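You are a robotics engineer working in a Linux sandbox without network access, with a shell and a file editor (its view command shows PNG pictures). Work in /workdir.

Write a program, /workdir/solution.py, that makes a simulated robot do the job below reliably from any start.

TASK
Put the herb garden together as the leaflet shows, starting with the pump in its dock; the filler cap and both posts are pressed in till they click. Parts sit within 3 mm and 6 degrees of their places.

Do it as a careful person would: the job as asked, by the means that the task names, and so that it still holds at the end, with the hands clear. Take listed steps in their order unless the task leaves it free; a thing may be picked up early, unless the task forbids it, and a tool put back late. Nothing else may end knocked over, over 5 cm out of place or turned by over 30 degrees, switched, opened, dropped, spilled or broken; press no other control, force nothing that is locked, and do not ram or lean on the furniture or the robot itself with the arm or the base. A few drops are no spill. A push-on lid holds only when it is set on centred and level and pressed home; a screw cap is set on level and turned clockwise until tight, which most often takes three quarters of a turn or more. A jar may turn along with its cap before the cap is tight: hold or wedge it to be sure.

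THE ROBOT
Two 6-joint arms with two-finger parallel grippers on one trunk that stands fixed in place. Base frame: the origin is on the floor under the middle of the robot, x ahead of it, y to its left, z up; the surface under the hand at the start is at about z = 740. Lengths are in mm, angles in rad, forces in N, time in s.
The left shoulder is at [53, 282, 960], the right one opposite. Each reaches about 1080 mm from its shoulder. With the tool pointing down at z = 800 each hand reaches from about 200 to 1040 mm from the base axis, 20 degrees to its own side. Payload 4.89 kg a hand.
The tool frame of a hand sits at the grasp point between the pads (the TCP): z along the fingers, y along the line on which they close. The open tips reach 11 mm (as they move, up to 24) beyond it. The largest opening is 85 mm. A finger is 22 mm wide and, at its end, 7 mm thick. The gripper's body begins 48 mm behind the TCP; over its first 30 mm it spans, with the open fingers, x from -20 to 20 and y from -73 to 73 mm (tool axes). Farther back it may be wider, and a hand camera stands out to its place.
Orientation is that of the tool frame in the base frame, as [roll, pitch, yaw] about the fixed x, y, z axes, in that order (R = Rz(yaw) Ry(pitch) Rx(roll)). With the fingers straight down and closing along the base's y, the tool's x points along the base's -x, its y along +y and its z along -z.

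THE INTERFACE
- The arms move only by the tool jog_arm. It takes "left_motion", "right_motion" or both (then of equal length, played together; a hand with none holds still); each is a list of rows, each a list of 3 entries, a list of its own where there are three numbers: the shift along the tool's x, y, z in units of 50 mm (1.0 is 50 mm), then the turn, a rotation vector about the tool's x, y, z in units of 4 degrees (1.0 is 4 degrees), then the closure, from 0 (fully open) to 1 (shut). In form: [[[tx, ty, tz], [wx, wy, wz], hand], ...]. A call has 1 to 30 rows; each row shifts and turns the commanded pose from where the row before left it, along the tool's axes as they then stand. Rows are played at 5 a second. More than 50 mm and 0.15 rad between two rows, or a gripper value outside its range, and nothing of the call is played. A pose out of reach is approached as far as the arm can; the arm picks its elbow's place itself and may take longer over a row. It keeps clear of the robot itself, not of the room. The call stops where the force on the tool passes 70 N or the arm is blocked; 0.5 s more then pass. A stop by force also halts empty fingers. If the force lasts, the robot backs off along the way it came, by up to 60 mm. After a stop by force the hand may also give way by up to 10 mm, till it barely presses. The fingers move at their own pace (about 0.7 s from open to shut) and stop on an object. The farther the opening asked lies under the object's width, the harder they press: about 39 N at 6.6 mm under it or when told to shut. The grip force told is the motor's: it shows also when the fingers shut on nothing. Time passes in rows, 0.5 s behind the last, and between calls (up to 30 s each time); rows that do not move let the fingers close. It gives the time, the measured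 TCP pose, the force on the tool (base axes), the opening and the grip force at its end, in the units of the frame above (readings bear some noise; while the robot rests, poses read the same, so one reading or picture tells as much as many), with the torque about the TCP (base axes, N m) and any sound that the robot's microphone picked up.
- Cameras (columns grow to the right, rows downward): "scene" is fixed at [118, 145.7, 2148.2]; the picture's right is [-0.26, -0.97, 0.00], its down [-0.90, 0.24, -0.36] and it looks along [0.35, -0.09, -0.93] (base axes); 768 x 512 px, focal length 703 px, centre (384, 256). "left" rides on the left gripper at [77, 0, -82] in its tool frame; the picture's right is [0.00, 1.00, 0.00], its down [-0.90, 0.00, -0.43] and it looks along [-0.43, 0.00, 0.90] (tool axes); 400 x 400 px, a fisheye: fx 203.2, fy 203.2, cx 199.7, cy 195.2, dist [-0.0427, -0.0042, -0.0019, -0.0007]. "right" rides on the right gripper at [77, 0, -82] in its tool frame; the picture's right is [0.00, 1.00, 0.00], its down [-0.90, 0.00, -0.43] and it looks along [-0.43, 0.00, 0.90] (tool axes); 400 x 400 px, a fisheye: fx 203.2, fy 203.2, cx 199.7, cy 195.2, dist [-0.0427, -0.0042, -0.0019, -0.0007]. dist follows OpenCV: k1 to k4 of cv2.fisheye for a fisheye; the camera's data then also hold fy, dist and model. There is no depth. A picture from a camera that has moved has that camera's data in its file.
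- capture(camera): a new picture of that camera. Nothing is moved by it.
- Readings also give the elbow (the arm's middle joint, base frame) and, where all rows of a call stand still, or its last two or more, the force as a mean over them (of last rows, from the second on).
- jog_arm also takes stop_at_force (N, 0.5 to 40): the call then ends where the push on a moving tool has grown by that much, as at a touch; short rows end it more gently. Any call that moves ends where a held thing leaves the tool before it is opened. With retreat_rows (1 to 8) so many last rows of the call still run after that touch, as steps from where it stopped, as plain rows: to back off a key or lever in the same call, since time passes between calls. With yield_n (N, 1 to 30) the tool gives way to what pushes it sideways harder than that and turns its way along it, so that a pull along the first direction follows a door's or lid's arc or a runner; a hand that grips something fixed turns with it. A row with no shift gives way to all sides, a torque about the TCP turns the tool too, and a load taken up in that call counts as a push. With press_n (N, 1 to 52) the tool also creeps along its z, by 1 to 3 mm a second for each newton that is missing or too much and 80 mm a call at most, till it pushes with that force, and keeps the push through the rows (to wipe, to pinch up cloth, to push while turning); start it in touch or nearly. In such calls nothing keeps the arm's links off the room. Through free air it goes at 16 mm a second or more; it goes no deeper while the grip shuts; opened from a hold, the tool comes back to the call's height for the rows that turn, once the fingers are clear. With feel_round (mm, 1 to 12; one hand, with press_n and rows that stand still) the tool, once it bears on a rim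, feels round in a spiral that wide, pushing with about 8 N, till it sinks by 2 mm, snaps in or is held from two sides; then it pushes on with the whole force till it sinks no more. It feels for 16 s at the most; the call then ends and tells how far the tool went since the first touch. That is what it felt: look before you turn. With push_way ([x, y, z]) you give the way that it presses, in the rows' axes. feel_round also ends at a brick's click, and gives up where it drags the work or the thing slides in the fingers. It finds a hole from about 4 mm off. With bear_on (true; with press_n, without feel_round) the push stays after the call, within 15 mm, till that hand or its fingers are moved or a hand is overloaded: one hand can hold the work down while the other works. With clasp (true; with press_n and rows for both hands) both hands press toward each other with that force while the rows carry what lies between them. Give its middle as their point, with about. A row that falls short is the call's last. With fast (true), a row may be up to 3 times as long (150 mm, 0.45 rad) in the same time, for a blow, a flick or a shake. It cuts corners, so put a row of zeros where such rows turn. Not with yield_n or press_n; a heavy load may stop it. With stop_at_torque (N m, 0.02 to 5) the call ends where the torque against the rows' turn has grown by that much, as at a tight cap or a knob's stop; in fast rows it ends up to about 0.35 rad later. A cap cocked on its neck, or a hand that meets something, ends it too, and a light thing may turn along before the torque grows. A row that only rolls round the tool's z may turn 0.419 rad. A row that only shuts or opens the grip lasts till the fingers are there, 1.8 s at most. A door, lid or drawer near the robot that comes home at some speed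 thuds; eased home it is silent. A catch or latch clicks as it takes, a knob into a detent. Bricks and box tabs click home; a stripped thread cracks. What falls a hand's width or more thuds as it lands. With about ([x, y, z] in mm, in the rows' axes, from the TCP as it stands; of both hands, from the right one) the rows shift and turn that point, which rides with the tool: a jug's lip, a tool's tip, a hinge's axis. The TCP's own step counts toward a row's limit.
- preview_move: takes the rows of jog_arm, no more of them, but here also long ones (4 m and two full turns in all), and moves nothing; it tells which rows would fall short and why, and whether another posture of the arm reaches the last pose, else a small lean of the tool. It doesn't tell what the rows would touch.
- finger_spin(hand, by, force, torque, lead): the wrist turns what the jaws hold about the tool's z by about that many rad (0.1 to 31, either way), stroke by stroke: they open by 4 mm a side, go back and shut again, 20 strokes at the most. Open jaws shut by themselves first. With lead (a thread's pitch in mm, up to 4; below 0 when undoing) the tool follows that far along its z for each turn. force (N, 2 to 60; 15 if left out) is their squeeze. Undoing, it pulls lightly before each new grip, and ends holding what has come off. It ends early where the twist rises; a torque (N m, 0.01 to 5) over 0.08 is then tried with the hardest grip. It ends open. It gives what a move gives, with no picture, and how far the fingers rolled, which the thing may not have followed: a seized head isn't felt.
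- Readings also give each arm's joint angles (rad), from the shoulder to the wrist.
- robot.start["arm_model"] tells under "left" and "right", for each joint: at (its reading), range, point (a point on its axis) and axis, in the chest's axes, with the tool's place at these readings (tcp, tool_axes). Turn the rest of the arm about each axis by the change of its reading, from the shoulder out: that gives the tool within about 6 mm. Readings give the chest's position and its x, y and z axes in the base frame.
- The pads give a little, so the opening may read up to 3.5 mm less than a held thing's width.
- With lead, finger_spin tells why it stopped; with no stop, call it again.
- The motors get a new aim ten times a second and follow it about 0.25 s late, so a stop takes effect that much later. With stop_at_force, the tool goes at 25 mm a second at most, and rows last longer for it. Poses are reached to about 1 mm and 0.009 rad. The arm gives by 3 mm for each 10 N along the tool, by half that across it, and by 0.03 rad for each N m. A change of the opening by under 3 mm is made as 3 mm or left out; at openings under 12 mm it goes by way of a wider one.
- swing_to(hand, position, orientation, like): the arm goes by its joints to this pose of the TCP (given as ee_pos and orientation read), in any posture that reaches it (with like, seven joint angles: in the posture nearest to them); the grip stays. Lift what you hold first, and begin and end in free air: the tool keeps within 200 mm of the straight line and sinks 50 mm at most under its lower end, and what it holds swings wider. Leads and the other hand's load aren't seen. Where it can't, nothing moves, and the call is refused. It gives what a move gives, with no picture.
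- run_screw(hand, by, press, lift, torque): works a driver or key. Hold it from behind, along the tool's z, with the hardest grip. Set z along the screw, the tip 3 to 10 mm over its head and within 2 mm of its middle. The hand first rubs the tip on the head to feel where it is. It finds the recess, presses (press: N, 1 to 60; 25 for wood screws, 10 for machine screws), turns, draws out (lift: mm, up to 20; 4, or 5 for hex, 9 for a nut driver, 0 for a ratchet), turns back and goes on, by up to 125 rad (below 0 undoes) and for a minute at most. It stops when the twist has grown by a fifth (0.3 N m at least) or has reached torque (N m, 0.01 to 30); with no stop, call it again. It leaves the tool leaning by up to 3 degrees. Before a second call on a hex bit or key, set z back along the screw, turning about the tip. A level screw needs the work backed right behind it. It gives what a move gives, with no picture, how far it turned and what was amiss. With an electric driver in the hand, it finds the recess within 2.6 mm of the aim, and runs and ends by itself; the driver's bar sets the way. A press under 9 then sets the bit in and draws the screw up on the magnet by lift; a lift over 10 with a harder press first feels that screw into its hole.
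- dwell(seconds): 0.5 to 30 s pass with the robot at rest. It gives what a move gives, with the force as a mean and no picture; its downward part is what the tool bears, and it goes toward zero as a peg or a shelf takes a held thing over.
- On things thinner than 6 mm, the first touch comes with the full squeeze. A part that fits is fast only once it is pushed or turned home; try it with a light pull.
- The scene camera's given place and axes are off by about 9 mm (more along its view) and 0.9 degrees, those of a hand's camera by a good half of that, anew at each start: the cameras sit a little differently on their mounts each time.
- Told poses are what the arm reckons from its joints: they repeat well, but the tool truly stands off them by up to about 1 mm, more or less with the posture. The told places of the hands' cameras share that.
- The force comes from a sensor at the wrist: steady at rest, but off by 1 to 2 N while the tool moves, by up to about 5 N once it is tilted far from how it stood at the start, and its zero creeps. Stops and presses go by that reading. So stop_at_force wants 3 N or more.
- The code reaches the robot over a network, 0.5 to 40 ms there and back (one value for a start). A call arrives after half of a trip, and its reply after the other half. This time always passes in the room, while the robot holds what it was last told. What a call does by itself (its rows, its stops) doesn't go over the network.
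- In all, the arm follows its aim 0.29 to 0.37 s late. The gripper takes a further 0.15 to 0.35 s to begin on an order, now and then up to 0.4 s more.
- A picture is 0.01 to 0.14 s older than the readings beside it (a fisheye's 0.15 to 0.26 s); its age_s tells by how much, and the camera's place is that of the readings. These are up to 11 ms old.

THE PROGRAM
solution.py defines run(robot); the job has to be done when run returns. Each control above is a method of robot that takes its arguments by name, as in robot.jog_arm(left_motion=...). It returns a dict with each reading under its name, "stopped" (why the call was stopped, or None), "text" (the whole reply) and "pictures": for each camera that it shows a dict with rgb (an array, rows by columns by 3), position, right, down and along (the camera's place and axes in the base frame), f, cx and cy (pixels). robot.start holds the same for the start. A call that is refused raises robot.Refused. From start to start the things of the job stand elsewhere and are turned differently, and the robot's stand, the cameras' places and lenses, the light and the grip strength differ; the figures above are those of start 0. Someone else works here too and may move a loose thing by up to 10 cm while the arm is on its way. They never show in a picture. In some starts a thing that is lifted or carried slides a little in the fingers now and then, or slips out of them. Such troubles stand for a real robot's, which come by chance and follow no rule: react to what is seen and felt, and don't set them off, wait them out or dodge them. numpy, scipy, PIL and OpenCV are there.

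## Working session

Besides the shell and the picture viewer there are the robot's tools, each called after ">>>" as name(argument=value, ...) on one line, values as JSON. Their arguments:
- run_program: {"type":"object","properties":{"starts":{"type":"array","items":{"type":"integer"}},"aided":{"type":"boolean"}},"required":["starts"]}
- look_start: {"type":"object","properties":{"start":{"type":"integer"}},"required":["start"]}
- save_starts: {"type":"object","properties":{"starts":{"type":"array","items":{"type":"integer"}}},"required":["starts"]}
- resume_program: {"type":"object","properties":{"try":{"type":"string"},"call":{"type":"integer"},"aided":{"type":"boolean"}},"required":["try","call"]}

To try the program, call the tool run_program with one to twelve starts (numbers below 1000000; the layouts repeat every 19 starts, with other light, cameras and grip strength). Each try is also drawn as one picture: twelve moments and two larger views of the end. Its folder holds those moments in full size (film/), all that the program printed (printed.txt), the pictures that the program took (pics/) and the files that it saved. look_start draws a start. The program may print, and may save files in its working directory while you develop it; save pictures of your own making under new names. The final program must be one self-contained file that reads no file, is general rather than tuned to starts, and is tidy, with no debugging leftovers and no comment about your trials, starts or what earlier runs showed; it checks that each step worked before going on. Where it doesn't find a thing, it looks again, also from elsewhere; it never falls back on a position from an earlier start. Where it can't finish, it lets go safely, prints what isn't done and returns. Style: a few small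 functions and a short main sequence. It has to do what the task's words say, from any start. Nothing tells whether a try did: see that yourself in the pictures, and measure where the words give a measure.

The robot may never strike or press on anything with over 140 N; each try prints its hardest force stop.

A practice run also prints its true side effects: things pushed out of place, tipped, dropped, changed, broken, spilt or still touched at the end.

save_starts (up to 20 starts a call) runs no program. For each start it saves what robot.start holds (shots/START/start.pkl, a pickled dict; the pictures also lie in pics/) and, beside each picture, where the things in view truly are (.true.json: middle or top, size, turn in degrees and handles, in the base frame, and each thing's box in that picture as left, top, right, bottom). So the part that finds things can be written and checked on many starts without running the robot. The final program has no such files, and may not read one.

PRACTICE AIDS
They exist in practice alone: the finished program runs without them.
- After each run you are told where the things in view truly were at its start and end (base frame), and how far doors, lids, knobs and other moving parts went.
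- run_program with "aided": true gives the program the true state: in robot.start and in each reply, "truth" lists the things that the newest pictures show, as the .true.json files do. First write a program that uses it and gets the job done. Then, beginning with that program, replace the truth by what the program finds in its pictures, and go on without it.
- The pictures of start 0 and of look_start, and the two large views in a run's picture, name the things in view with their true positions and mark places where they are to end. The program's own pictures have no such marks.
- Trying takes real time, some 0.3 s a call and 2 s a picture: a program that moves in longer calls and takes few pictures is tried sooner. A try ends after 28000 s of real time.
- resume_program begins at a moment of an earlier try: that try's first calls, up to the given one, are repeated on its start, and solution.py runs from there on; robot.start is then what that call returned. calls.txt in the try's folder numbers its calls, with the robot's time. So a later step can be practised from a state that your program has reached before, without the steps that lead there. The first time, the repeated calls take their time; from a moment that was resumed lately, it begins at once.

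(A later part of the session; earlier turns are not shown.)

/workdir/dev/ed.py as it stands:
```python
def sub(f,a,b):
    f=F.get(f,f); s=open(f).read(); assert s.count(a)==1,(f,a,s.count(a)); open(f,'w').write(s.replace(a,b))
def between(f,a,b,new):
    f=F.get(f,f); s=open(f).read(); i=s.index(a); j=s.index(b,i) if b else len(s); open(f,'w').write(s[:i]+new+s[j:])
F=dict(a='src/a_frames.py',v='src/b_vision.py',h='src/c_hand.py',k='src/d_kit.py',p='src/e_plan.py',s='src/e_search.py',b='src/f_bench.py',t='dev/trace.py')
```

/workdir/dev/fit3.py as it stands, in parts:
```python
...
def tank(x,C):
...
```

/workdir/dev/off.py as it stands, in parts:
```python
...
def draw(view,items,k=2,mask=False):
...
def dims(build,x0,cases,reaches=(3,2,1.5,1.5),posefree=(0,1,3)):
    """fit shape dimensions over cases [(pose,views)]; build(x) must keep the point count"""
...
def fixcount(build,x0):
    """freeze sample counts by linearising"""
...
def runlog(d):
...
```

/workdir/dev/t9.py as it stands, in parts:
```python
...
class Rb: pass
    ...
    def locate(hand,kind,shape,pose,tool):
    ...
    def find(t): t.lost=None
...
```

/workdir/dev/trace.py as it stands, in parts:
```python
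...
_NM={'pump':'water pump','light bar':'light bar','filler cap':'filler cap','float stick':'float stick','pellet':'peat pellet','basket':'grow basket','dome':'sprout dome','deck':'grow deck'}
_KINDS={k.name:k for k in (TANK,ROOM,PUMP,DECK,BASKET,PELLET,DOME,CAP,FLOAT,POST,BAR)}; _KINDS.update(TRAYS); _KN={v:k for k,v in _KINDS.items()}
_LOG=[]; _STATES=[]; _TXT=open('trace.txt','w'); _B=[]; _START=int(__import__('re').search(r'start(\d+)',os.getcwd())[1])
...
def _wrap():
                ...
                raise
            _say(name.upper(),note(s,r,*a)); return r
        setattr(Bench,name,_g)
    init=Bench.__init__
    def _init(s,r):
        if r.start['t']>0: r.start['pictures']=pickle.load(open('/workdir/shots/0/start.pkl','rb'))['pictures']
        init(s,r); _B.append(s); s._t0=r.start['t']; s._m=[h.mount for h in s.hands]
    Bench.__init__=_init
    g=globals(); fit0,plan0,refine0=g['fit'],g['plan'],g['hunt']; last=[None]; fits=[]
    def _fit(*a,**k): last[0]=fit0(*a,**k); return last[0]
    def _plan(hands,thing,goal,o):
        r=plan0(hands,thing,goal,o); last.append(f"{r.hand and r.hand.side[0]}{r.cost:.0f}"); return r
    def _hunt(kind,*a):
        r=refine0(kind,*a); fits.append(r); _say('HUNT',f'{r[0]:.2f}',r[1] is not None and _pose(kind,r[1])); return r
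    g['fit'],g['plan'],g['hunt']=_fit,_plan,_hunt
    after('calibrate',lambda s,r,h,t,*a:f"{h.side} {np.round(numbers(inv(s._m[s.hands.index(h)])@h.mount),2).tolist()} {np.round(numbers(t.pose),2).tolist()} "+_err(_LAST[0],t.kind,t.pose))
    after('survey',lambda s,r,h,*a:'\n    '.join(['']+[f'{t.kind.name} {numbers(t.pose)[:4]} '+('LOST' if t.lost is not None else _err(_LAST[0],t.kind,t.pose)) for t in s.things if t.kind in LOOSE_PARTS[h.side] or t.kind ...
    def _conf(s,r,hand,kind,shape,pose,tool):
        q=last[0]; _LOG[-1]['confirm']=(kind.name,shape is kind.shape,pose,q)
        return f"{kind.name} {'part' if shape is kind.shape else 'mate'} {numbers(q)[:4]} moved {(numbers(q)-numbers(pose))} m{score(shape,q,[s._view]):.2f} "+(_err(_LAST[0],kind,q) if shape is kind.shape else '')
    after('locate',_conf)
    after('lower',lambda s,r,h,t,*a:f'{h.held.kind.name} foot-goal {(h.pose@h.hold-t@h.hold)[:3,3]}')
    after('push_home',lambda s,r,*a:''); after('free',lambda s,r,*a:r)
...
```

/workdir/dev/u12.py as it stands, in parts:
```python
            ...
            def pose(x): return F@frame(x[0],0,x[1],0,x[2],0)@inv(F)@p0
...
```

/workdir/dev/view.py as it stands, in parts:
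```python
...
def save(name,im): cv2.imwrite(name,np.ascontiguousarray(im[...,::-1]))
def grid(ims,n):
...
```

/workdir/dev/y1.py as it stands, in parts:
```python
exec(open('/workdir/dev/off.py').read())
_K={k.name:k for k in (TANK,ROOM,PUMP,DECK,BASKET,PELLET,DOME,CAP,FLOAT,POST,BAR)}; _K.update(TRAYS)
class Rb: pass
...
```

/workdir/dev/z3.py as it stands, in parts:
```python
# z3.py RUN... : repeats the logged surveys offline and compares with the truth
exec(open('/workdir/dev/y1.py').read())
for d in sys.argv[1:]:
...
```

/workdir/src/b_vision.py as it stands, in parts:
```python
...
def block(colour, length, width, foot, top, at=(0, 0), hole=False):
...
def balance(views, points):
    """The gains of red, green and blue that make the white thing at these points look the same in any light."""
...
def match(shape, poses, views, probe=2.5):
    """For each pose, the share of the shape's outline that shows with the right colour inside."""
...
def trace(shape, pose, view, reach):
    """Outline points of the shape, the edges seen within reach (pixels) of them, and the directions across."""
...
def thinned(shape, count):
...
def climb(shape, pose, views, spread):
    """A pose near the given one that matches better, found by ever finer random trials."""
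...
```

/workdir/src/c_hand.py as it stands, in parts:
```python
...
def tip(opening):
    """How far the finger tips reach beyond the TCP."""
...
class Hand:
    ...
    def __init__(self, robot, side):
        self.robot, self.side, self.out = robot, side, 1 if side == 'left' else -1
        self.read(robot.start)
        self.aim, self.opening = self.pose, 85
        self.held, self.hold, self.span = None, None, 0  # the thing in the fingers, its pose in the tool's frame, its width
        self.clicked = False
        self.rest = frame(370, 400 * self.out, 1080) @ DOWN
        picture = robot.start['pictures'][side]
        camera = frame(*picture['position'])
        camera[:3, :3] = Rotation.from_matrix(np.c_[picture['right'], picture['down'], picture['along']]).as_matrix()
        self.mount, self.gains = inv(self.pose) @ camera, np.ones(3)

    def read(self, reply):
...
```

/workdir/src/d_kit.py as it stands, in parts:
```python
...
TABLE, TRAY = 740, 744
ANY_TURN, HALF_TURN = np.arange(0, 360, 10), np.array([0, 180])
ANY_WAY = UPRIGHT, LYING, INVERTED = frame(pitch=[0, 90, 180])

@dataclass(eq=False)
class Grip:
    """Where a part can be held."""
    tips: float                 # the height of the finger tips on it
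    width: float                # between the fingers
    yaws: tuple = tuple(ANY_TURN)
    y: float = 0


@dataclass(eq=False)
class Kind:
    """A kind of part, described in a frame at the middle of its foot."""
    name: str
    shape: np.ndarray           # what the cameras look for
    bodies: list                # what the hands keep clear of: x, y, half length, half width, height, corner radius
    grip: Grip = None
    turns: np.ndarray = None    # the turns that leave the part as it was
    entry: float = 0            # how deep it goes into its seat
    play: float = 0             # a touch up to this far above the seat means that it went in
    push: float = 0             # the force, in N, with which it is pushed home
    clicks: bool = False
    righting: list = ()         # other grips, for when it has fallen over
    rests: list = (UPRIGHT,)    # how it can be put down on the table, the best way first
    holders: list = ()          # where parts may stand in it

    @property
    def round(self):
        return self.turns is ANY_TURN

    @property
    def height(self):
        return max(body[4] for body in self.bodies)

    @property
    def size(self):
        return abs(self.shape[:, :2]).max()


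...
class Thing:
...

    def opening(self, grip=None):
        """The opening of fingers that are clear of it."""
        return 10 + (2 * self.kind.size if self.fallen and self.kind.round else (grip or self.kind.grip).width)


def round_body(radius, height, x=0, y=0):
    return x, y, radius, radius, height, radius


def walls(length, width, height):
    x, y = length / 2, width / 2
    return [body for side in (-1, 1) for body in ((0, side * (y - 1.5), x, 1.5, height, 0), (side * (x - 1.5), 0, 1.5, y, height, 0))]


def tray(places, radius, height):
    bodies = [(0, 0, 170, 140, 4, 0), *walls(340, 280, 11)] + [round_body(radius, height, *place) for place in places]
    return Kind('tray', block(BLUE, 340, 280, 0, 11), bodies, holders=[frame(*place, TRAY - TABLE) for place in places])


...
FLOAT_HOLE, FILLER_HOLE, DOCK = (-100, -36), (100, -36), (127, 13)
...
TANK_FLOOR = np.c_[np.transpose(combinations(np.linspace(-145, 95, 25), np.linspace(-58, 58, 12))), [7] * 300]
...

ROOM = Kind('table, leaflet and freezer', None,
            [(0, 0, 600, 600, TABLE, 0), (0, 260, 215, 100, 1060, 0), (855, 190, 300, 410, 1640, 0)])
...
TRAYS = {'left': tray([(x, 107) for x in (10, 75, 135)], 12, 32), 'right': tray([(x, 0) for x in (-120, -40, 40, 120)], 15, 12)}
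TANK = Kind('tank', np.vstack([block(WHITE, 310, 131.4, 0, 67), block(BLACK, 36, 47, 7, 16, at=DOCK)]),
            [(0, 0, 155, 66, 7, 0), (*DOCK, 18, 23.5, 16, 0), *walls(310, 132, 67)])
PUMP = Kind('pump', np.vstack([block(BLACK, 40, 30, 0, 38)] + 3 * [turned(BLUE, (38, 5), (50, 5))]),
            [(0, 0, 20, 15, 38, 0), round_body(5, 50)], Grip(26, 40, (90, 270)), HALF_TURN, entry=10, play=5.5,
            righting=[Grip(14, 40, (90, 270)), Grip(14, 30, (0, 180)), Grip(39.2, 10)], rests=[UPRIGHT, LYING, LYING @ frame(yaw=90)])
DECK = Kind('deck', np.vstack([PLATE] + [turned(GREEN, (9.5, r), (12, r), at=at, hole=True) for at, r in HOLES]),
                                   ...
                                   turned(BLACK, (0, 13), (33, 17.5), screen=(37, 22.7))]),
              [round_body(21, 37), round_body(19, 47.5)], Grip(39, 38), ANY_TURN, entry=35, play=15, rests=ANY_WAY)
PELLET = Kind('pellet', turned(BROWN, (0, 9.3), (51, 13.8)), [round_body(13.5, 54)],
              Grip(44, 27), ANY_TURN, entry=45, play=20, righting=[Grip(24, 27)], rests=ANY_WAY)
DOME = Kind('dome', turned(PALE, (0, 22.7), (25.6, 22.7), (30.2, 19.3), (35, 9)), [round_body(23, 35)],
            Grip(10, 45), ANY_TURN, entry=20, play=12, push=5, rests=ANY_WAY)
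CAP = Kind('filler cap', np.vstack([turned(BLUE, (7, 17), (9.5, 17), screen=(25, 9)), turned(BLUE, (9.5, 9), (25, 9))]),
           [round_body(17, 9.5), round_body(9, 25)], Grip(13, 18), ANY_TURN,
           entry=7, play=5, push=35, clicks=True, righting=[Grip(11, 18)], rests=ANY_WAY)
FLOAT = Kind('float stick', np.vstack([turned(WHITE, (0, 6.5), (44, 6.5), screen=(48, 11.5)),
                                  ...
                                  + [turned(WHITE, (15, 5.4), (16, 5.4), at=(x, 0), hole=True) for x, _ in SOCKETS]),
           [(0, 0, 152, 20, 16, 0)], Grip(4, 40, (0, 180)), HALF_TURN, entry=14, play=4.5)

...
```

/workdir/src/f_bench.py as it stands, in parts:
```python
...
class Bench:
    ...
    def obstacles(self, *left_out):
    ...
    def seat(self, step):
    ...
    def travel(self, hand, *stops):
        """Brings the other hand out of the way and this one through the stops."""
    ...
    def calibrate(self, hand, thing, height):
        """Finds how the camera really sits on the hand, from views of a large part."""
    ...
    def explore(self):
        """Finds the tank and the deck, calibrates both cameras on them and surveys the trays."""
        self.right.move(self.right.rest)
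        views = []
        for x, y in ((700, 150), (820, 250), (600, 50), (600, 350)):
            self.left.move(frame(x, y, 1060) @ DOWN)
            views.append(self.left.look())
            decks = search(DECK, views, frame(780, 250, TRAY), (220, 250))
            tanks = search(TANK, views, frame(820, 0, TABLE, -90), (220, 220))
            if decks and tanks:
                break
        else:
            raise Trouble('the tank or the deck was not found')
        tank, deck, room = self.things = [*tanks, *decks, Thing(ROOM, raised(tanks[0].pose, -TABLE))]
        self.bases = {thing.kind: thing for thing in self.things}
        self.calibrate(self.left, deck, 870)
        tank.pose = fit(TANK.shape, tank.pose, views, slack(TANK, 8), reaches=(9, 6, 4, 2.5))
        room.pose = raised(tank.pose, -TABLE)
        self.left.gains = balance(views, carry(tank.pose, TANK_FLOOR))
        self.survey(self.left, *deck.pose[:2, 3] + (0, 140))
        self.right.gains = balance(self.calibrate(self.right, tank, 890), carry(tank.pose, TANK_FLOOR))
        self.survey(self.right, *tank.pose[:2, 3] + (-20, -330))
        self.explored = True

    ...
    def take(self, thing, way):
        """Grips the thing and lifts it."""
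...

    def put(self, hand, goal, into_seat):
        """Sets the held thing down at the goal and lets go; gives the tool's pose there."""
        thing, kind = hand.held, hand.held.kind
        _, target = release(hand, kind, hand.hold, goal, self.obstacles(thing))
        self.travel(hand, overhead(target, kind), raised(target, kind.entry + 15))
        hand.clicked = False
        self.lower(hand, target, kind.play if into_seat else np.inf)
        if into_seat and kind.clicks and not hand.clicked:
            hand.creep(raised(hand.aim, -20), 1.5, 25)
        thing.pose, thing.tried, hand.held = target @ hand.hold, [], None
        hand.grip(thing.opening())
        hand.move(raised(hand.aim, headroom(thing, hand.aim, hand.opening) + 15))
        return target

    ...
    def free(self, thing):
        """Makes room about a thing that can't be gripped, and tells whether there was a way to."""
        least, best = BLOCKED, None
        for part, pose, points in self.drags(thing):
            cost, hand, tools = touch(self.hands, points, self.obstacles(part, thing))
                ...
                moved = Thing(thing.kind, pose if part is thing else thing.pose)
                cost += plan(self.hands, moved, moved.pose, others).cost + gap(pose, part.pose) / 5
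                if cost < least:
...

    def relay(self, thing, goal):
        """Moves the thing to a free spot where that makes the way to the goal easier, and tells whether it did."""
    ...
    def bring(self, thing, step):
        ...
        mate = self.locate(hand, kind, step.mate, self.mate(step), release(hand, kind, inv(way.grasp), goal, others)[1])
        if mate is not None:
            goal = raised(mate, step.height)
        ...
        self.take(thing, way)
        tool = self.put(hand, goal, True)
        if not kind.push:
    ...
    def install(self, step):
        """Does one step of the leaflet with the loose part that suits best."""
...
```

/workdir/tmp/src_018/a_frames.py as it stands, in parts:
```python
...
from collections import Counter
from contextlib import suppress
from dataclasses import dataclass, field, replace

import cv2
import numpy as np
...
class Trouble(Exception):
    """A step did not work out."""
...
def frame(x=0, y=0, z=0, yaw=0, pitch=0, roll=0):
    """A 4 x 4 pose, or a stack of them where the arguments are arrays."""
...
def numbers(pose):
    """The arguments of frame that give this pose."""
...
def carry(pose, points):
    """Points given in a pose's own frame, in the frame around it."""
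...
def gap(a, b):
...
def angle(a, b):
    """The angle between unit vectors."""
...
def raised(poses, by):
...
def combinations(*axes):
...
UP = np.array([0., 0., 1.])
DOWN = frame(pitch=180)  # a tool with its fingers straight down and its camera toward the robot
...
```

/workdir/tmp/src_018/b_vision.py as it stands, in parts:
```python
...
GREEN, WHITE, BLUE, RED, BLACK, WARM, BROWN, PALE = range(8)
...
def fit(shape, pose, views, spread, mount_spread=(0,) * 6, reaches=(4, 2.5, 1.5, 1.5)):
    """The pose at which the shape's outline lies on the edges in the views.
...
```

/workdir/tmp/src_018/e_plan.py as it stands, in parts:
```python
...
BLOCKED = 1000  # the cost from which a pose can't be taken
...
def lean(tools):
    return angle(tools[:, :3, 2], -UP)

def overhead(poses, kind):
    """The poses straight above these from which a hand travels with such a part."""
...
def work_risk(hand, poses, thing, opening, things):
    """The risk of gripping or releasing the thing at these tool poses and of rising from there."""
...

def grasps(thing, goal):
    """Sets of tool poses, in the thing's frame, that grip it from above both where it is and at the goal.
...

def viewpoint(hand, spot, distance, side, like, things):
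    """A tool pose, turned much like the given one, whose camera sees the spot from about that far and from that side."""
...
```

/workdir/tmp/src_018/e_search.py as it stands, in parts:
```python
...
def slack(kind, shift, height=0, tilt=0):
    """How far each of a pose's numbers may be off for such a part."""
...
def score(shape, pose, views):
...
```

View /tmp/a.png

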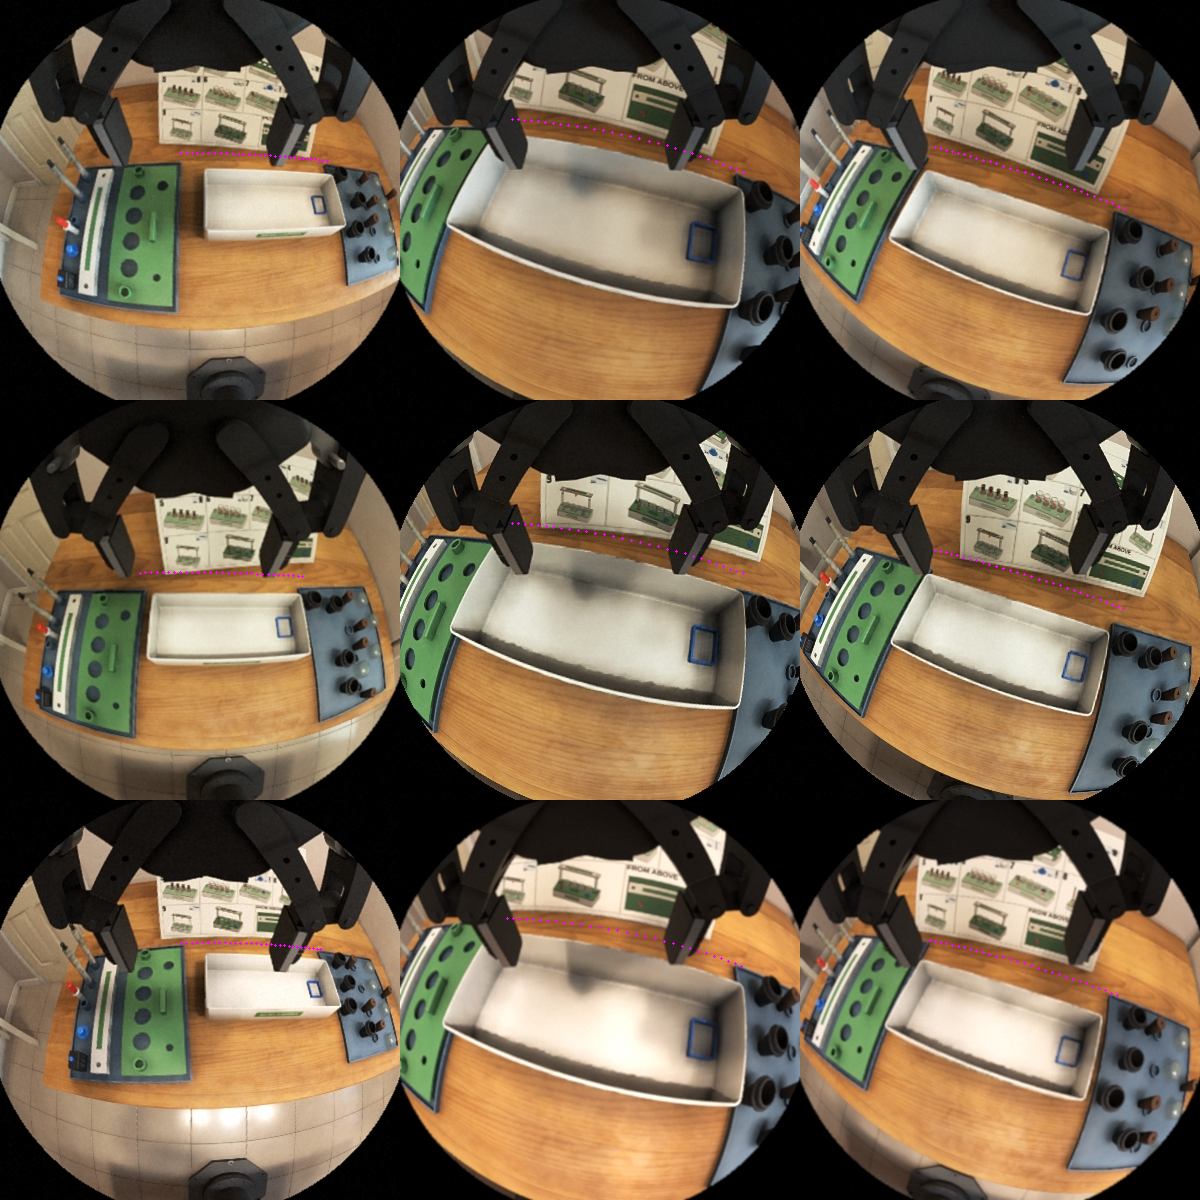

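```bash
cd /workdir && cat > dev/l2.py <<'Q'
exec(open('/workdir/dev/off.py').read())
cases=[]
build=lambda x:block(WHITE,x[0],x[1],-2,0,at=(0,x[1]/2))
sh=build([420,297]); ims=[]
for d in sorted(g[5:] for g in glob.glob('runs/018_*')):
    L=runlog(d); k=[l for l in L if 'survey' in l['name'] and l['side']=='right'][0]; tank=[p for n,p,*_ in k['things'] if n=='tank'][0]
    vs=[l['view'] for l in L[:25] if l['step'] is None and ('calibrate' in l['name'] or l['name'].endswith('explore'))]
    x,y,yaw,roll=combinations(range(-80,81,10),range(155,200,8),range(-6,7,3),range(40,80,8))
    P=tank@frame(x,y,0,yaw,0,roll); p=P[match(thinned(sh,200),P,vs,8).argmax()]
    p=fit(sh,p,vs,(10,10,0,2,0,5),reaches=(9,6,4,2.5,1.5)); print(d,numbers(inv(tank)@p),score(sh,p,vs)); cases.append((p,vs))
    if len(ims)<6: ims+=[draw(v,[(sh,p)],1) for v in (vs[0],vs[-3],vs[-1])]
dims(fixcount(build,[420,297]),[420,297],cases,posefree=(0,1,2,3,5))
save('/tmp/a.png',grid(ims,3))
Q
OMP_NUM_THREADS=1 python -W ignore dev/l2.py
```

```text
018_start190 [ 33.32 188.96   0.    -0.34   0.7   61.87] 0.9950807071543816
018_start193 [ 58.3  178.79   0.     6.57  -1.18  63.58] 0.8884289469689479
018_start198 [-55.12 184.44   0.    -6.07   0.22  62.87] 0.9959045333687656
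018_start200 [-61.42 186.88   0.     0.72  -1.48  65.36] 0.9627319940398122
018_start203 [  6.26 185.56   0.     5.4    1.23  61.39] 0.9390576661473674
018_start205 [-62.64 183.     0.    -3.45   0.92  61.93] 0.9781634375822043
018_start207 [-39.53 174.97   0.     3.29  -0.6   62.77] 0.9930363883935565
018_start208 [  3.24 183.62   0.     0.42  -0.87  65.27] 0.8701271659718408
dims [421.98 301.17] median 0.21 1488
```

View /tmp/a.png

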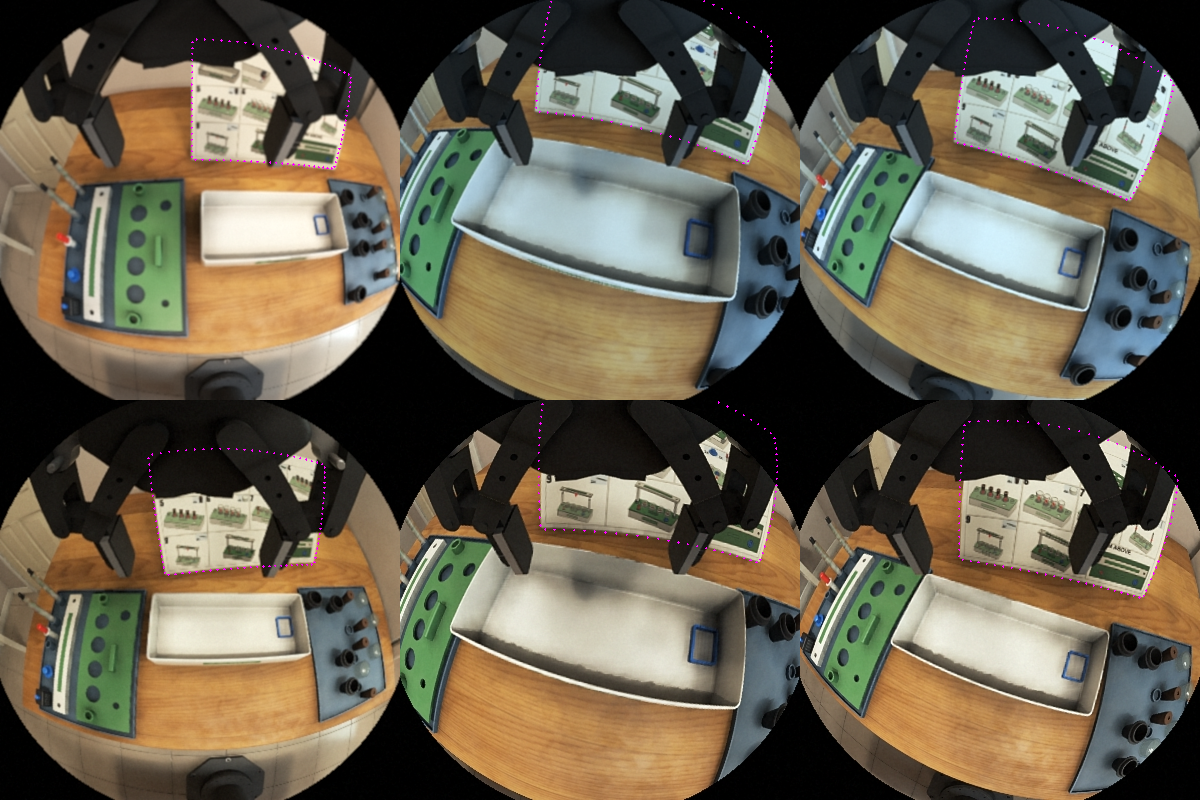

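```bash
cd /workdir && python - <<'Q'
exec(open('dev/ed.py').read())
sub('a','from dataclasses import dataclass, field, replace\n','from dataclasses import dataclass, field, replace\nfrom functools import cache\n')
sub('a','from contextlib import suppress\n','from contextlib import suppress\nfrom copy import copy\n')
# ---- kit
between('k','@dataclass(eq=False)\nclass Grip','@dataclass(eq=False)\nclass Kind','''@dataclass(eq=False)
class Grip:
    """Where a part can be held."""
    tips: float                 # the height of the finger tips on it; None where it is held by its two ends
    width: float                # between the fingers
    yaws: tuple = (0,)          # besides the turns that leave the part as it was
    y: float = 0


''')
sub('k',"# other grips, for when it has fallen over","# other grips, for when it has fallen over or stands in a tight place")
between('k','    def opening(self, grip=None):','def round_body','''    def opening(self, grip):
        """The opening of fingers that are clear of it."""
        return 10 + max(grip.width, 2 * self.kind.size * (self.fallen and self.kind.round))


''')
between('k','def walls(','def tray(','''def walls(length, width, height, x=0, y=0):
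    return [body for side in (-1, 1) for body in ((x, y + side * (width / 2 - 1.5), length / 2, 1.5, height, 0),
                                                  (x + side * (length / 2 - 1.5), y, 1.5, width / 2, height, 0))]


''')
between('k','ROOM = Kind(','PARKED','''ROOM = Kind('table and freezer', None, [(0, 0, 600, 600, TABLE, 0), (855, 190, 300, 410, 1640, 0)])
LEAFLET = Kind('leaflet', block(WHITE, 421, 2, 0, 300, at=(0, 1)), [(0, 50, 213, 51, 305, 0)])
''')
sub('k','(*DOCK, 18, 23.5, 16, 0), *walls','*walls(37, 48, 16, *DOCK), *walls')
sub('k','Grip(26, 40, (90, 270)), HALF_TURN','Grip(26, 40, [90]), HALF_TURN')
sub('k','''righting=[Grip(14, 40, (90, 270)), Grip(14, 30, (0, 180)), Grip(39.2, 10)], rests''','''righting=[Grip(14, 40, [90]), Grip(26, 40, [90]), Grip(14, 30), Grip(26, 30),
                      Grip(39.2, 10, range(0, 180, 15)), Grip(None, 50, range(0, 180, 10))],
            rests''')
sub('k','Grip(39, 38), ANY_TURN, entry=35, play=15, rests=ANY_WAY)','Grip(39, 38), ANY_TURN,\n              entry=35, play=15, righting=[Grip(39, 38), Grip(None, 47.5)], rests=ANY_WAY)')
sub('k','righting=[Grip(24, 27)]','righting=[Grip(24, 27), Grip(None, 54)]')
sub('k','push=5, rests','push=5, righting=[Grip(10, 45), Grip(None, 35)], rests')
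sub('k','righting=[Grip(11, 18)]','righting=[Grip(11, 18), Grip(None, 25)]')
sub('k','Grip(4, 40, (0, 180)), HALF_TURN','Grip(4, 40), HALF_TURN')
# ---- plan
sub('p','angle(tools[:, :3, 2], -UP)','angle(tools[..., :3, 2], -UP)')
between('p','def grasps(thing, goal):','def viewpoint(','''@cache
def grasps(kind, grip):
    """Tool poses in the part's frame that have this grip on it; those of a row differ by one of the part's turns."""
    if grip.tips is None:
        yaw, roll, outward = combinations(grip.yaws, (90, -90), (3, 9))
        poses = frame(0, 0, kind.height / 2, yaw, 0, roll) @ frame(z=outward)
    else:
        righting = grip is not kind.grip
        yaw, pitch = combinations(grip.yaws, range(-170, 181, 10) if righting else range(-60, 61, 10))
        cos, sin = np.cos(np.radians(pitch)), np.sin(np.radians(pitch))
        corner = 11 * (abs(cos) + abs(sin))
        outward = righting * np.sign(sin.round(2)) * (corner + 2.5 - min(kind.grip.width, 32) / 2).clip(0)
        height = np.where(cos > -0.1, grip.tips + corner, 0.68 * kind.height - corner)
        poses = frame(0, grip.y, height, yaw) @ frame(outward, pitch=pitch)
    return frame(yaw=kind.turns) @ (poses @ DOWN @ frame(z=11 - tip(grip.width)))[:, None]


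def release(hand, kind, grip, hold, goal, others):
    """The best tool pose in which a part, held like this, is at the goal."""
    tools, placed = goal @ frame(yaw=kind.turns) @ inv(hold), Thing(kind, goal)
    return tools[work_risk(hand, tools, placed, placed.opening(grip), others).argmin()]


class Site:
    """A part at some pose, with the cost of each grasp of each hand there."""

    def __init__(self, hands, thing, grips, others):
        self.kind, self.pose, self.costs = thing.kind, thing.pose, {}
        for grip in grips:
            tools, usual = thing.pose @ grasps(thing.kind, grip), grip is thing.kind.grip
            steep = (lean(tools) < 70) & (not (usual and thing.fallen))
            repeats = sum(10 * np.exp(-2 * norm(tools[..., :3, :3] - tool[:3, :3], axis=(2, 3))) for tool in thing.tried)
            for hand in hands:
                costs = np.full(steep.shape, float(BLOCKED))
                if steep.any():
                    costs[steep] = work_risk(hand, tools[steep], thing, thing.opening(grip), others)
                self.costs[hand, grip] = costs + repeats + 5 * (not usual)
        self.least = min(costs.min() for costs in self.costs.values())


@dataclass
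class Way:
    """How a thing is taken, and where it goes."""
    cost: float = BLOCKED
    hand: Hand = None
    grip: Grip = None
    grasp: np.ndarray = None  # the tool's pose in the thing's frame
    goal: np.ndarray = None


def plan(start, end):
    """The best way from one site to another; it has no hand where there is none."""
    best = Way()
    for (hand, grip), costs in start.costs.items():
        crossing = 12 * (hand.out * start.pose[1, 3] < hand.out * end.pose[1, 3] - 50)
        totals = costs + end.costs[hand, grip].min(1, keepdims=True) + crossing
        if totals.min() < best.cost:
            best = Way(totals.min(), hand, grip, grasps(start.kind, grip).reshape(-1, 4, 4)[totals.argmin()], end.pose)
    return best


def journey(hands, thing, goal, spots, grips, others):
    """The first way of the easiest journey to the goal, which may lead by spots from the given groups."""
    start, end = (Site(hands, part, grips, others) for part in (thing, Thing(thing.kind, goal)))
    best, onward = plan(start, end), {end: 0}
    for number, group in enumerate(spots):
        if best.cost < max(start.least, 90 if number else 50):
            break
        for spot in group:
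            site = Site(hands, Thing(thing.kind, spot), grips, others)
            onward[site] = min(np.hypot(plan(site, later).cost, cost) for later, cost in onward.items())
            way = plan(start, site)
            best = min(best, replace(way, cost=np.hypot(way.cost, onward[site]) + 10), key=lambda way: way.cost)
    return best


''')
sub('p','if best.cost < max(start.least, 90 if number else 50):','if best.cost <= max(start.least, 90 if number else 50):')
# ---- hand
sub('h','''        self.held, self.hold, self.span = None, None, 0  # the thing in the fingers, its pose in the tool's frame, its width
''','''        self.held, self.hold, self.span = None, None, 0  # the thing in the fingers, its pose in the tool's frame, its width
''')
# ---- bench
between('b','    def put(self','        self.travel(hand, overhead(target','''    def put(self, way, goal, into_seat):
        """Sets the held thing down at the goal and lets go; gives the tool's pose there."""
        hand = way.hand
        thing, kind = hand.held, hand.held.kind
        target = release(hand, kind, way.grip, hand.hold, goal, self.obstacles(thing))
''')
sub('b','hand.grip(thing.opening())','hand.grip(thing.opening(way.grip))')
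sub('b','cost += plan(self.hands, moved, moved.pose, others).cost + gap(pose, part.pose) / 5',
        'cost += Site(self.hands, moved, [thing.kind.grip, *thing.kind.righting], others).least + gap(pose, part.pose) / 5')
between('b','    def relay(self','        if mate is not None:','''    def next_way(self, thing, goal):
        """The way to the goal or to a free spot from which that is easier, by the usual grip if it will do."""
        kind, others = thing.kind, self.obstacles(thing)
        spots = [self.spots(thing, rest) for rest in kind.rests]
        way = journey(self.hands, thing, goal, spots[:1], [kind.grip], others)
        if way.cost > 120 and kind.righting:
            way = journey(self.hands, thing, goal, spots, [kind.grip, *kind.righting], others)
        if not way.hand:
            thing.stuck += 1
            if not self.free(thing):
                thing.lost = thing.pose
            raise Trouble(f'no hand could bring the {kind.name} to its seat')
        return way

    def approach(self, thing, goal):
        """Sets the thing down on the way as often as it takes, and gives the last way, which leads to the goal."""
        for _ in range(5):
            way = self.next_way(thing, goal)
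            if way.goal is goal:
                return way
            self.take(thing, way)
            self.put(way, way.goal, False)
            if thing.fallen:
                thing.lost = thing.pose
                self.find(thing)
        raise Trouble(f'the {thing.kind.name} could not be turned the right way')

    def bring(self, thing, step):
        """Brings the thing into the step's seat, and tells whether it clicked."""
        kind, goal = thing.kind, self.seat(step)
        way = self.approach(thing, goal)
        hand, tool = way.hand, release(way.hand, kind, way.grip, inv(way.grasp), goal, self.obstacles(thing))
        mate = self.locate(hand, kind, step.mate, self.mate(step), tool)
''')
sub('b','tool = self.put(hand, goal, True)','tool = self.put(way, goal, True)')
# leaflet
sub('b','''        tank, deck, room = self.things = [*tanks, *decks, Thing(ROOM, raised(tanks[0].pose, -TABLE))]
''','''        behind = tanks[0].pose @ frame(0, 183, roll=-27.5)
        tank, deck, room, leaflet = self.things = [*tanks, *decks, Thing(ROOM, raised(tanks[0].pose, -TABLE)), Thing(LEAFLET, behind)]
''')
sub('b','''        self.right.gains = balance(self.calibrate(self.right, tank, 890), carry(tank.pose, TANK_FLOOR))
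''','''        views = self.calibrate(self.right, tank, 890)
        self.right.gains = balance(views, carry(tank.pose, TANK_FLOOR))
        leaflet.pose = fit(LEAFLET.shape, climb(LEAFLET.shape, behind, views, np.array([35, 35, 0, 4, 2, 1])), views, slack(LEAFLET, 6, 0, 2))
''')
for f in 'dev/y1.py','dev/trace.py':
    s=open(f).read().replace('(TANK,ROOM,PUMP','(TANK,ROOM,LEAFLET,PUMP').replace("_K.update(TRAYS)","_K.update(TRAYS); _K['table, leaflet and freezer']=ROOM").replace("_KN={v:k for k,v in _KINDS.items()}","_KN={v:k for k,v in _KINDS.items()}; _KINDS['table, leaflet and freezer']=ROOM"); open(f,'w').write(s)
sub('t',"fit0,plan0,refine0=g['fit'],g['plan'],g['hunt']","fit0,refine0=g['fit'],g['hunt']")
between('t',"    def _plan(","    def _hunt","")
sub('t',"g['fit'],g['plan'],g['hunt']=_fit,_plan,_hunt","g['fit'],g['hunt']=_fit,_hunt")
Q
cat dev/t9.py dev/x3.py dev/x2.py | cut -c1-260
```

```text
exec(open('/workdir/dev/off.py').read())
import json
TK=pickle.load(open('/workdir/dev/tanks.pkl','rb'))
class Rb: pass
def world(i):
    rb=Rb(); rb.start=pickle.load(open(f'/workdir/shots/{i}/start.pkl','rb')); b=Bench(rb)
    th={}
    for c in ('scene','left','right'):
        for t in json.load(open(f'/workdir/shots/{i}/pics/000_{c}.true.json'))['things']: th[(t['name'],tuple(t['centre']))]=t
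    K={'water pump':PUMP,'grow deck':DECK,'grow basket':BASKET,'peat pellet':PELLET,'sprout dome':DOME,'float stick':FLOAT,'light bar':BAR}
    things=[Thing(K[t['name']],frame(*t['centre'][:2],t['foot_top_z'][0],t['yaw'])) for t in th.values() if t['name'] in K]
    deck=[t for t in things if t.kind is DECK][0]
    things+=[Thing(CAP,deck.pose@frame(-58,172)),Thing(POST,deck.pose@frame(75,172)),Thing(POST,deck.pose@frame(135,172))]
    if not any(t.kind is FLOAT for t in things): things.append(Thing(FLOAT,deck.pose@frame(10,172)))
    tp=frame(round((TK[i][0]+5-5)/50)*50-5,round((TK[i][1]+13.5)/50)*50-13.5,740,-90); tank=Thing(TANK,tp); room=Thing(ROOM,raised(tp,-740))
    things+=[tank,room,Thing(TRAYS['left'],deck.pose@frame(0,65,-4)),Thing(TRAYS['right'],frame(tp[0,3]-35,tp[1,3]-327,740))]
    b.things=things; b.bases={TANK:tank,DECK:deck,ROOM:room}
    for h in b.hands: h.aim=h.pose=h.rest
    return b
def fake(b,out):
    def play(s,poses,**k):
        s.aim=s.pose=poses[-1]; s.span=0; s.width=s.opening or getattr(b,'_w',0); s.clicked=True; s.reply['stopped']=None; return None
    Hand.play=play; Hand.look=lambda s:None
    def creep(s,t,step,force):
        s.aim=s.pose=raised(t,7) if force==9 else raised(t,7.5) if step==1 else t; s.clicked=True; return force!=5 or step==1
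    Hand.creep=creep
    def locate(hand,kind,shape,pose,tool):
        size, points = abs(shape[:, :2]).max(), carry(pose, shape[:, :3]); spot=np.r_[points.mean(0)[:2], points[:, 2].max()]
        b.look_at(hand, spot, max(125, 1.3 * size), like=tool); d=(hand.pose@hand.mount)[:3,3]-spot
        ob=angle(unit(d),UP)
        if ob>12 or norm(d)>max(125,1.3*size)+50: out.append(f'({ob:.0f}°{norm(d):.0f})')
        return pose
    b.locate=locate; b.calibrate=lambda *a:None
    def find(t): t.lost=None
    b.find=find
    take=b.take
    def _take(t,w):
        out.append(f"{w.hand.side[0]}{np.degrees(np.arccos(np.clip(-w.grasp[2,2],-1,1))):.0f}{'' if w.grip is t.kind.grip else 'w%d'%w.grip.width}/{w.cost:.0f} "); b._w=w.grip.width; take(t,w)
    b.take=_take
if __name__=='__main__':
  for i in (map(int,sys.argv[1:]) if sys.argv[1:] else range(19)):
    b=world(i); out=[]; fake(b,out); t0=time.time(); tp=b.bases[TANK].pose
    for step in STEPS:
        if not any(t.kind is step.kind and not t.step for t in b.things): out.append(' -'); continue
        out.append(f' {step.kind.name[:2]}:')
        try: b.install(step)
        except Trouble as e:
            out.append(f'!!{e}')
            for h in b.hands: h.held=None; h.aim=h.pose=h.rest
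            for t in b.things: t.lost=None
    print(f'{i} {tp[0,3]:.0f},{tp[1,3]:.0f}:',''.join(out),round(time.time()-t0),flush=True)
# x3.py STEP TILT N layouts... : offline recovery of a part fallen anywhere near its way; counts the failures
src=open('/workdir/dev/t9.py').read(); exec(src[:src.index("if __name__")])
si,tilt,n=map(int,sys.argv[1:4]); bad=0; tot=0
route0=route
def route(hand,target,things):
    try: return route0(hand,target,things)
    except Trouble:
        for p in (hand.aim,target): print('   route',hand.side,bool(hand.held),hand.angles(p).round(),[x.round() for x in hand.posture(p[None])[1:]],risk(hand,p[None],max(hand.width,hand.opening),things,10,travel=178).round())
        raise
for i in map(int,sys.argv[4:]):
  for k in range(n):
        rng=np.random.default_rng(i*1000+k+si*77)
        b=world(i); out=[]; fake(b,out); t0=time.time(); step=STEPS[si]; kind=step.kind
        for s in STEPS[:si]:
            c=[t for t in b.things if t.kind is s.kind and not t.step]
            if c: c[0].pose=b.seat(s); c[0].step=s
        c=[t for t in b.things if t.kind is kind and not t.step]
        if not c: continue
        t=c[rng.integers(len(c))]; goal=b.seat(step); others=b.obstacles(t)
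        for _ in range(2000):
            f=np.clip(rng.uniform(-.3,1.1),0,1); xy=t.pose[:2,3]*(1-f)+goal[:2,3]*f+rng.normal(size=2)*35
            toward=rng.choice(kind.turns if kind.round else [0,90])
            p=resting(kind,centred(kind,frame(*xy,740,rng.uniform(0,360),tilt)@frame(yaw=toward))[None],others)[0]
            low=carry(p,kind.shape[:,:3])[:,2].min()
            under=resting(kind,(frame(*middle(kind,p))@frame(z=0))[None],[o for o in others if not o.kind.round])
            if min(abs(low-z) for z in (740,744,747,756,812))<1.5 and clearances(others,middle(kind,p)[None]-(0,0,middle(kind,p)[2]-low)).min()<1 or low<741: break
        t.pose=p; tot+=1
        try: b.install(step)
        except Trouble as e:
            bad+=1; print(i,k,kind.name,tilt,'rel tank',(middle(kind,p)-b.bases[TANK].pose[:3,3]).round(),'axis',p[:3,2].round(1),''.join(out),'!!',e,round(time.time()-t0),flush=True)
print(kind.name,tilt,'bad',bad,'of',tot)
src=open('/workdir/dev/t9.py').read(); exec(src[:src.index("if __name__")])
rng=np.random.default_rng(1)
for i in map(int,sys.argv[1:]):
  for si,tilts in ((0,(90,90)),(2,(75,180)),(6,(85,180)),(10,(90,180)),(14,(116,180)),(15,(84,)),(16,(90,))):
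    for tilt in tilts:
        b=world(i); out=[]; fake(b,out); t0=time.time(); step=STEPS[si]; kind=step.kind
        for s in STEPS[:si]:
            c=[t for t in b.things if t.kind is s.kind and not t.step]
            if c: c[0].pose=b.seat(s); c[0].step=s
        c=[t for t in b.things if t.kind is kind and not t.step]
        if not c: continue
        t=c[0]; side=1 if t.pose[1,3]>b.bases[TANK].pose[1,3] else -1
        for _ in range(200):
            toward=rng.choice(kind.turns if kind.round else [0,90])
            p=resting(kind,centred(kind,b.bases[ROOM].pose@frame(-side*rng.uniform(190,400),rng.uniform(-150,80),740,rng.uniform(0,360),tilt)@frame(yaw=toward))[None],b.obstacles(t))[0]
            if middle(kind,p)[2]<775 and clearances([o for o in b.obstacles(t) if o.kind.name not in('tray',ROOM.name)],carry(p,kind.shape[:,:3])).min()>12: break
        t.pose=p
        try: b.install(step)
        except Trouble as e: out.append(f'!!{e}')
        print(i,kind.name,tilt,middle(kind,p).round(),''.join(out),round(time.time()-t0),flush=True)
```

```bash
cd /workdir && sed -i "s/things+=\[tank,room,/things+=[tank,room,Thing(LEAFLET,tp@frame(0,183,roll=-27.5)),/" dev/t9.py && (OMP_NUM_THREADS=1 python -W ignore dev/t9.py 0 2 5 6 > /tmp/o1 2>&1 & OMP_NUM_THREADS=1 python -W ignore dev/x2.py 1 6 > /tmp/o2 2>&1; wait; cat /tmp/o1 /tmp/o2)
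```

```text
0 745,-14:  pu:l10/32  de:l0/16  ba:r0/20  ba:r0/18  ba:r0/18  ba:r0/18  pe:r10/27  pe:r0/28  pe:r0/27  pe:r0/27  do:r0/23  do:r10/31  do:r20/32  do:r20/29  fi:l10/22  fl:l0/13  po:l20/22  po:l0/12  li:l20/34  6
2 895,-64:  pu:l0/56 r0/44  de:l30/35  ba:r30/28  ba:r20/27  ba:r20/28  ba:r20/27  pe:r30/36  pe:r20/34  pe:r20/33  pe:r20/32  do:r30/34  do:r20/36  do:r20/36  do:r20/32  fi:l30/32  fl:l10/18  po:(29°145)l60/44  po:l20/26  li:l10/74 r60/51  9
5 895,-114:  pu:l0/54 r0/41  de:l40/40  ba:r20/26  ba:r20/26  ba:r10/27  ba:r20/32  pe:r20/34  pe:r20/33  pe:r10/32  pe:r10/30  do:r20/32  do:r20/34  do:r10/35  do:r20/30  fi:l40/37  fl:l20/22  po:(50°255)l60/63  po:l30/27  li:l20/71 r50/48  9
6 895,-14:  pu:l0/59 r10/47  de:l20/30  ba:r30/31  ba:(31°125)r30/29  ba:r20/28  ba:r20/26  pe:r30/38  pe:r30/36  pe:r20/34  pe:r20/32  do:r30/39  do:(31°125)r30/39  do:r20/38  do:r30/34  fi:l30/29  fl:l10/17  po:(19°145)l50/38  po:l20/24  li:l20/78 r60/54  10
1 pump 90 [774. 234. 771.] (30°145)l60w10/67  2
1 pump 90 [861. 339. 776.] l90w50/75 l30w30/69 r0/39  4
1 basket 75 [ 742. -352.  766.] (30°125)r50w38/57  1
1 basket 180 [ 712. -385.  768.] r150w38/77 (30°125)r50w38/43  2
1 pellet 85 [ 747. -234.  756.] r60w27/68 l10/28  1
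1 pellet 180 [ 729. -334.  768.] r140w27/85 r50w27/66 l10/28  3
1 dome 90 [ 750. -303.  767.] r50w45/51  1
1 dome 180 [ 755. -256.  762.] r140w45/79 l50w45/50  2
1 filler cap 116 [767. 184. 754.] l110w18/65 l30w18/43  2
1 filler cap 180 [832. 246. 756.] l120w18/71 r30w18/43  2
1 float stick 84 [699. 210. 760.] l60w14/37  1
1 post 90 [831. 287. 752.] (30°145)l50w16/52  4
6 pump 90 [778. 205. 771.] (9°205)l60w10/76  2
6 pump 90 [951. 206. 771.] l100w40/94 r40w40/78 r10/47  5
6 basket 75 [ 748. -379.  762.] r50w38/40  1
6 basket 180 [ 931. -315.  768.] !!no hand could bring the basket to its seat 2
6 pellet 85 [ 777. -329.  758.] r40w27/78 l20/32  1
6 pellet 180 [ 769. -345.  768.] r140w27/87 l50w27/69 l20/32  3
6 dome 90 [ 881. -234.  767.] r60w45/64  1
6 dome 180 [ 811. -289.  762.] r140w45/79 (21°125)l50w45/50  2
6 filler cap 116 [882. 311. 758.] l110w18/62 r30w18/43  2
6 filler cap 180 [930. 303. 756.] l140w18/71 r30w18/43  2
6 float stick 84 [877. 204. 755.] l90w14/63 (31°125)r50w14/41  3
6 post 90 [935. 317. 752.] l90w16/77 (19°145)l60w16/49  5
```

```bash
cd /workdir && python - <<'Q'
exec(open('dev/ed.py').read())
sub('k','''    y: float = 0

''','''    y: float = 0
    doubt: float = 0            # the cost of its being less sure than others

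''')
sub('k','Grip(39.2, 10, range(0, 180, 15)), Grip(None, 50, range(0, 180, 10))','Grip(39.2, 10, range(0, 180, 15), doubt=50), Grip(None, 50, range(0, 180, 10), doubt=30)')
sub('p','costs + repeats + 5 * (not usual)','costs + repeats + grip.doubt + 5 * (not usual)')
Q
cat > /tmp/d.py <<'Q'
src=open('/workdir/dev/x2.py').read().replace("map(int,sys.argv[1:])","(1,6)").replace("try: b.install(step)","try:\n            if (i,si,tilt)==(6,2,180): raise SystemExit")
try: exec(src)
except SystemExit: pass
s=Site(b.hands,t,[kind.grip,*kind.righting],b.obstacles(t))
for (h,g),c in s.costs.items(): print(h.side,g.width,c.min(1).round())
print([(o.kind.name,round(gap(o.pose,t.pose))) for o in b.obstacles(t) if gap(o.pose,t.pose)<110])
Q
OMP_NUM_THREADS=1 python -W ignore /tmp/d.py | tail -12
```

```text
6 pump 90 [778. 205. 771.]  0
6 pump 90 [951. 206. 771.]  0
6 basket 75 [ 748. -379.  761.]  0
left 38 [1000. 1000. 1000. 1000. 1000. 1000. 1000. 1000. 1000. 1000. 1000. 1000. 1000.]
right 38 [1000. 1000. 1000. 1000. 1000. 1000. 1000. 1000. 1000. 1000. 1000. 1000. 1000.]
left 38 [38328. 30090. 22940. 17408. 14020. 13000.  1005.  1005.  1005.  1005.  1005.  1005.  1005.  1005.  1005.  1005.  1005.  1005.  1005.  1005.  1005.  1005.  1005.  1005.  1005.  1005.  1005.  1005.
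  1005. 13045. 14042. 17414. 22936. 30085. 38323. 47246.]
right 38 [  20.   22.   28.   37. 1350. 1701. 1005. 1005. 1005. 1005. 1005. 1005. 1005. 1005. 1005. 1005. 1005. 1005. 1005. 1005. 1005. 1005. 1005. 1005. 1005. 1005. 1005. 1005. 1005. 3630. 1645. 1447.   32.
   18.   16.   19.]
left 47.5 [1005. 1005. 1005. 1005.]
right 47.5 [1005. 1005. 1005. 1005.]
[('basket', 80), ('pellet', 81), ('basket', 94), ('pellet', 82), ('tray', 91)]
```

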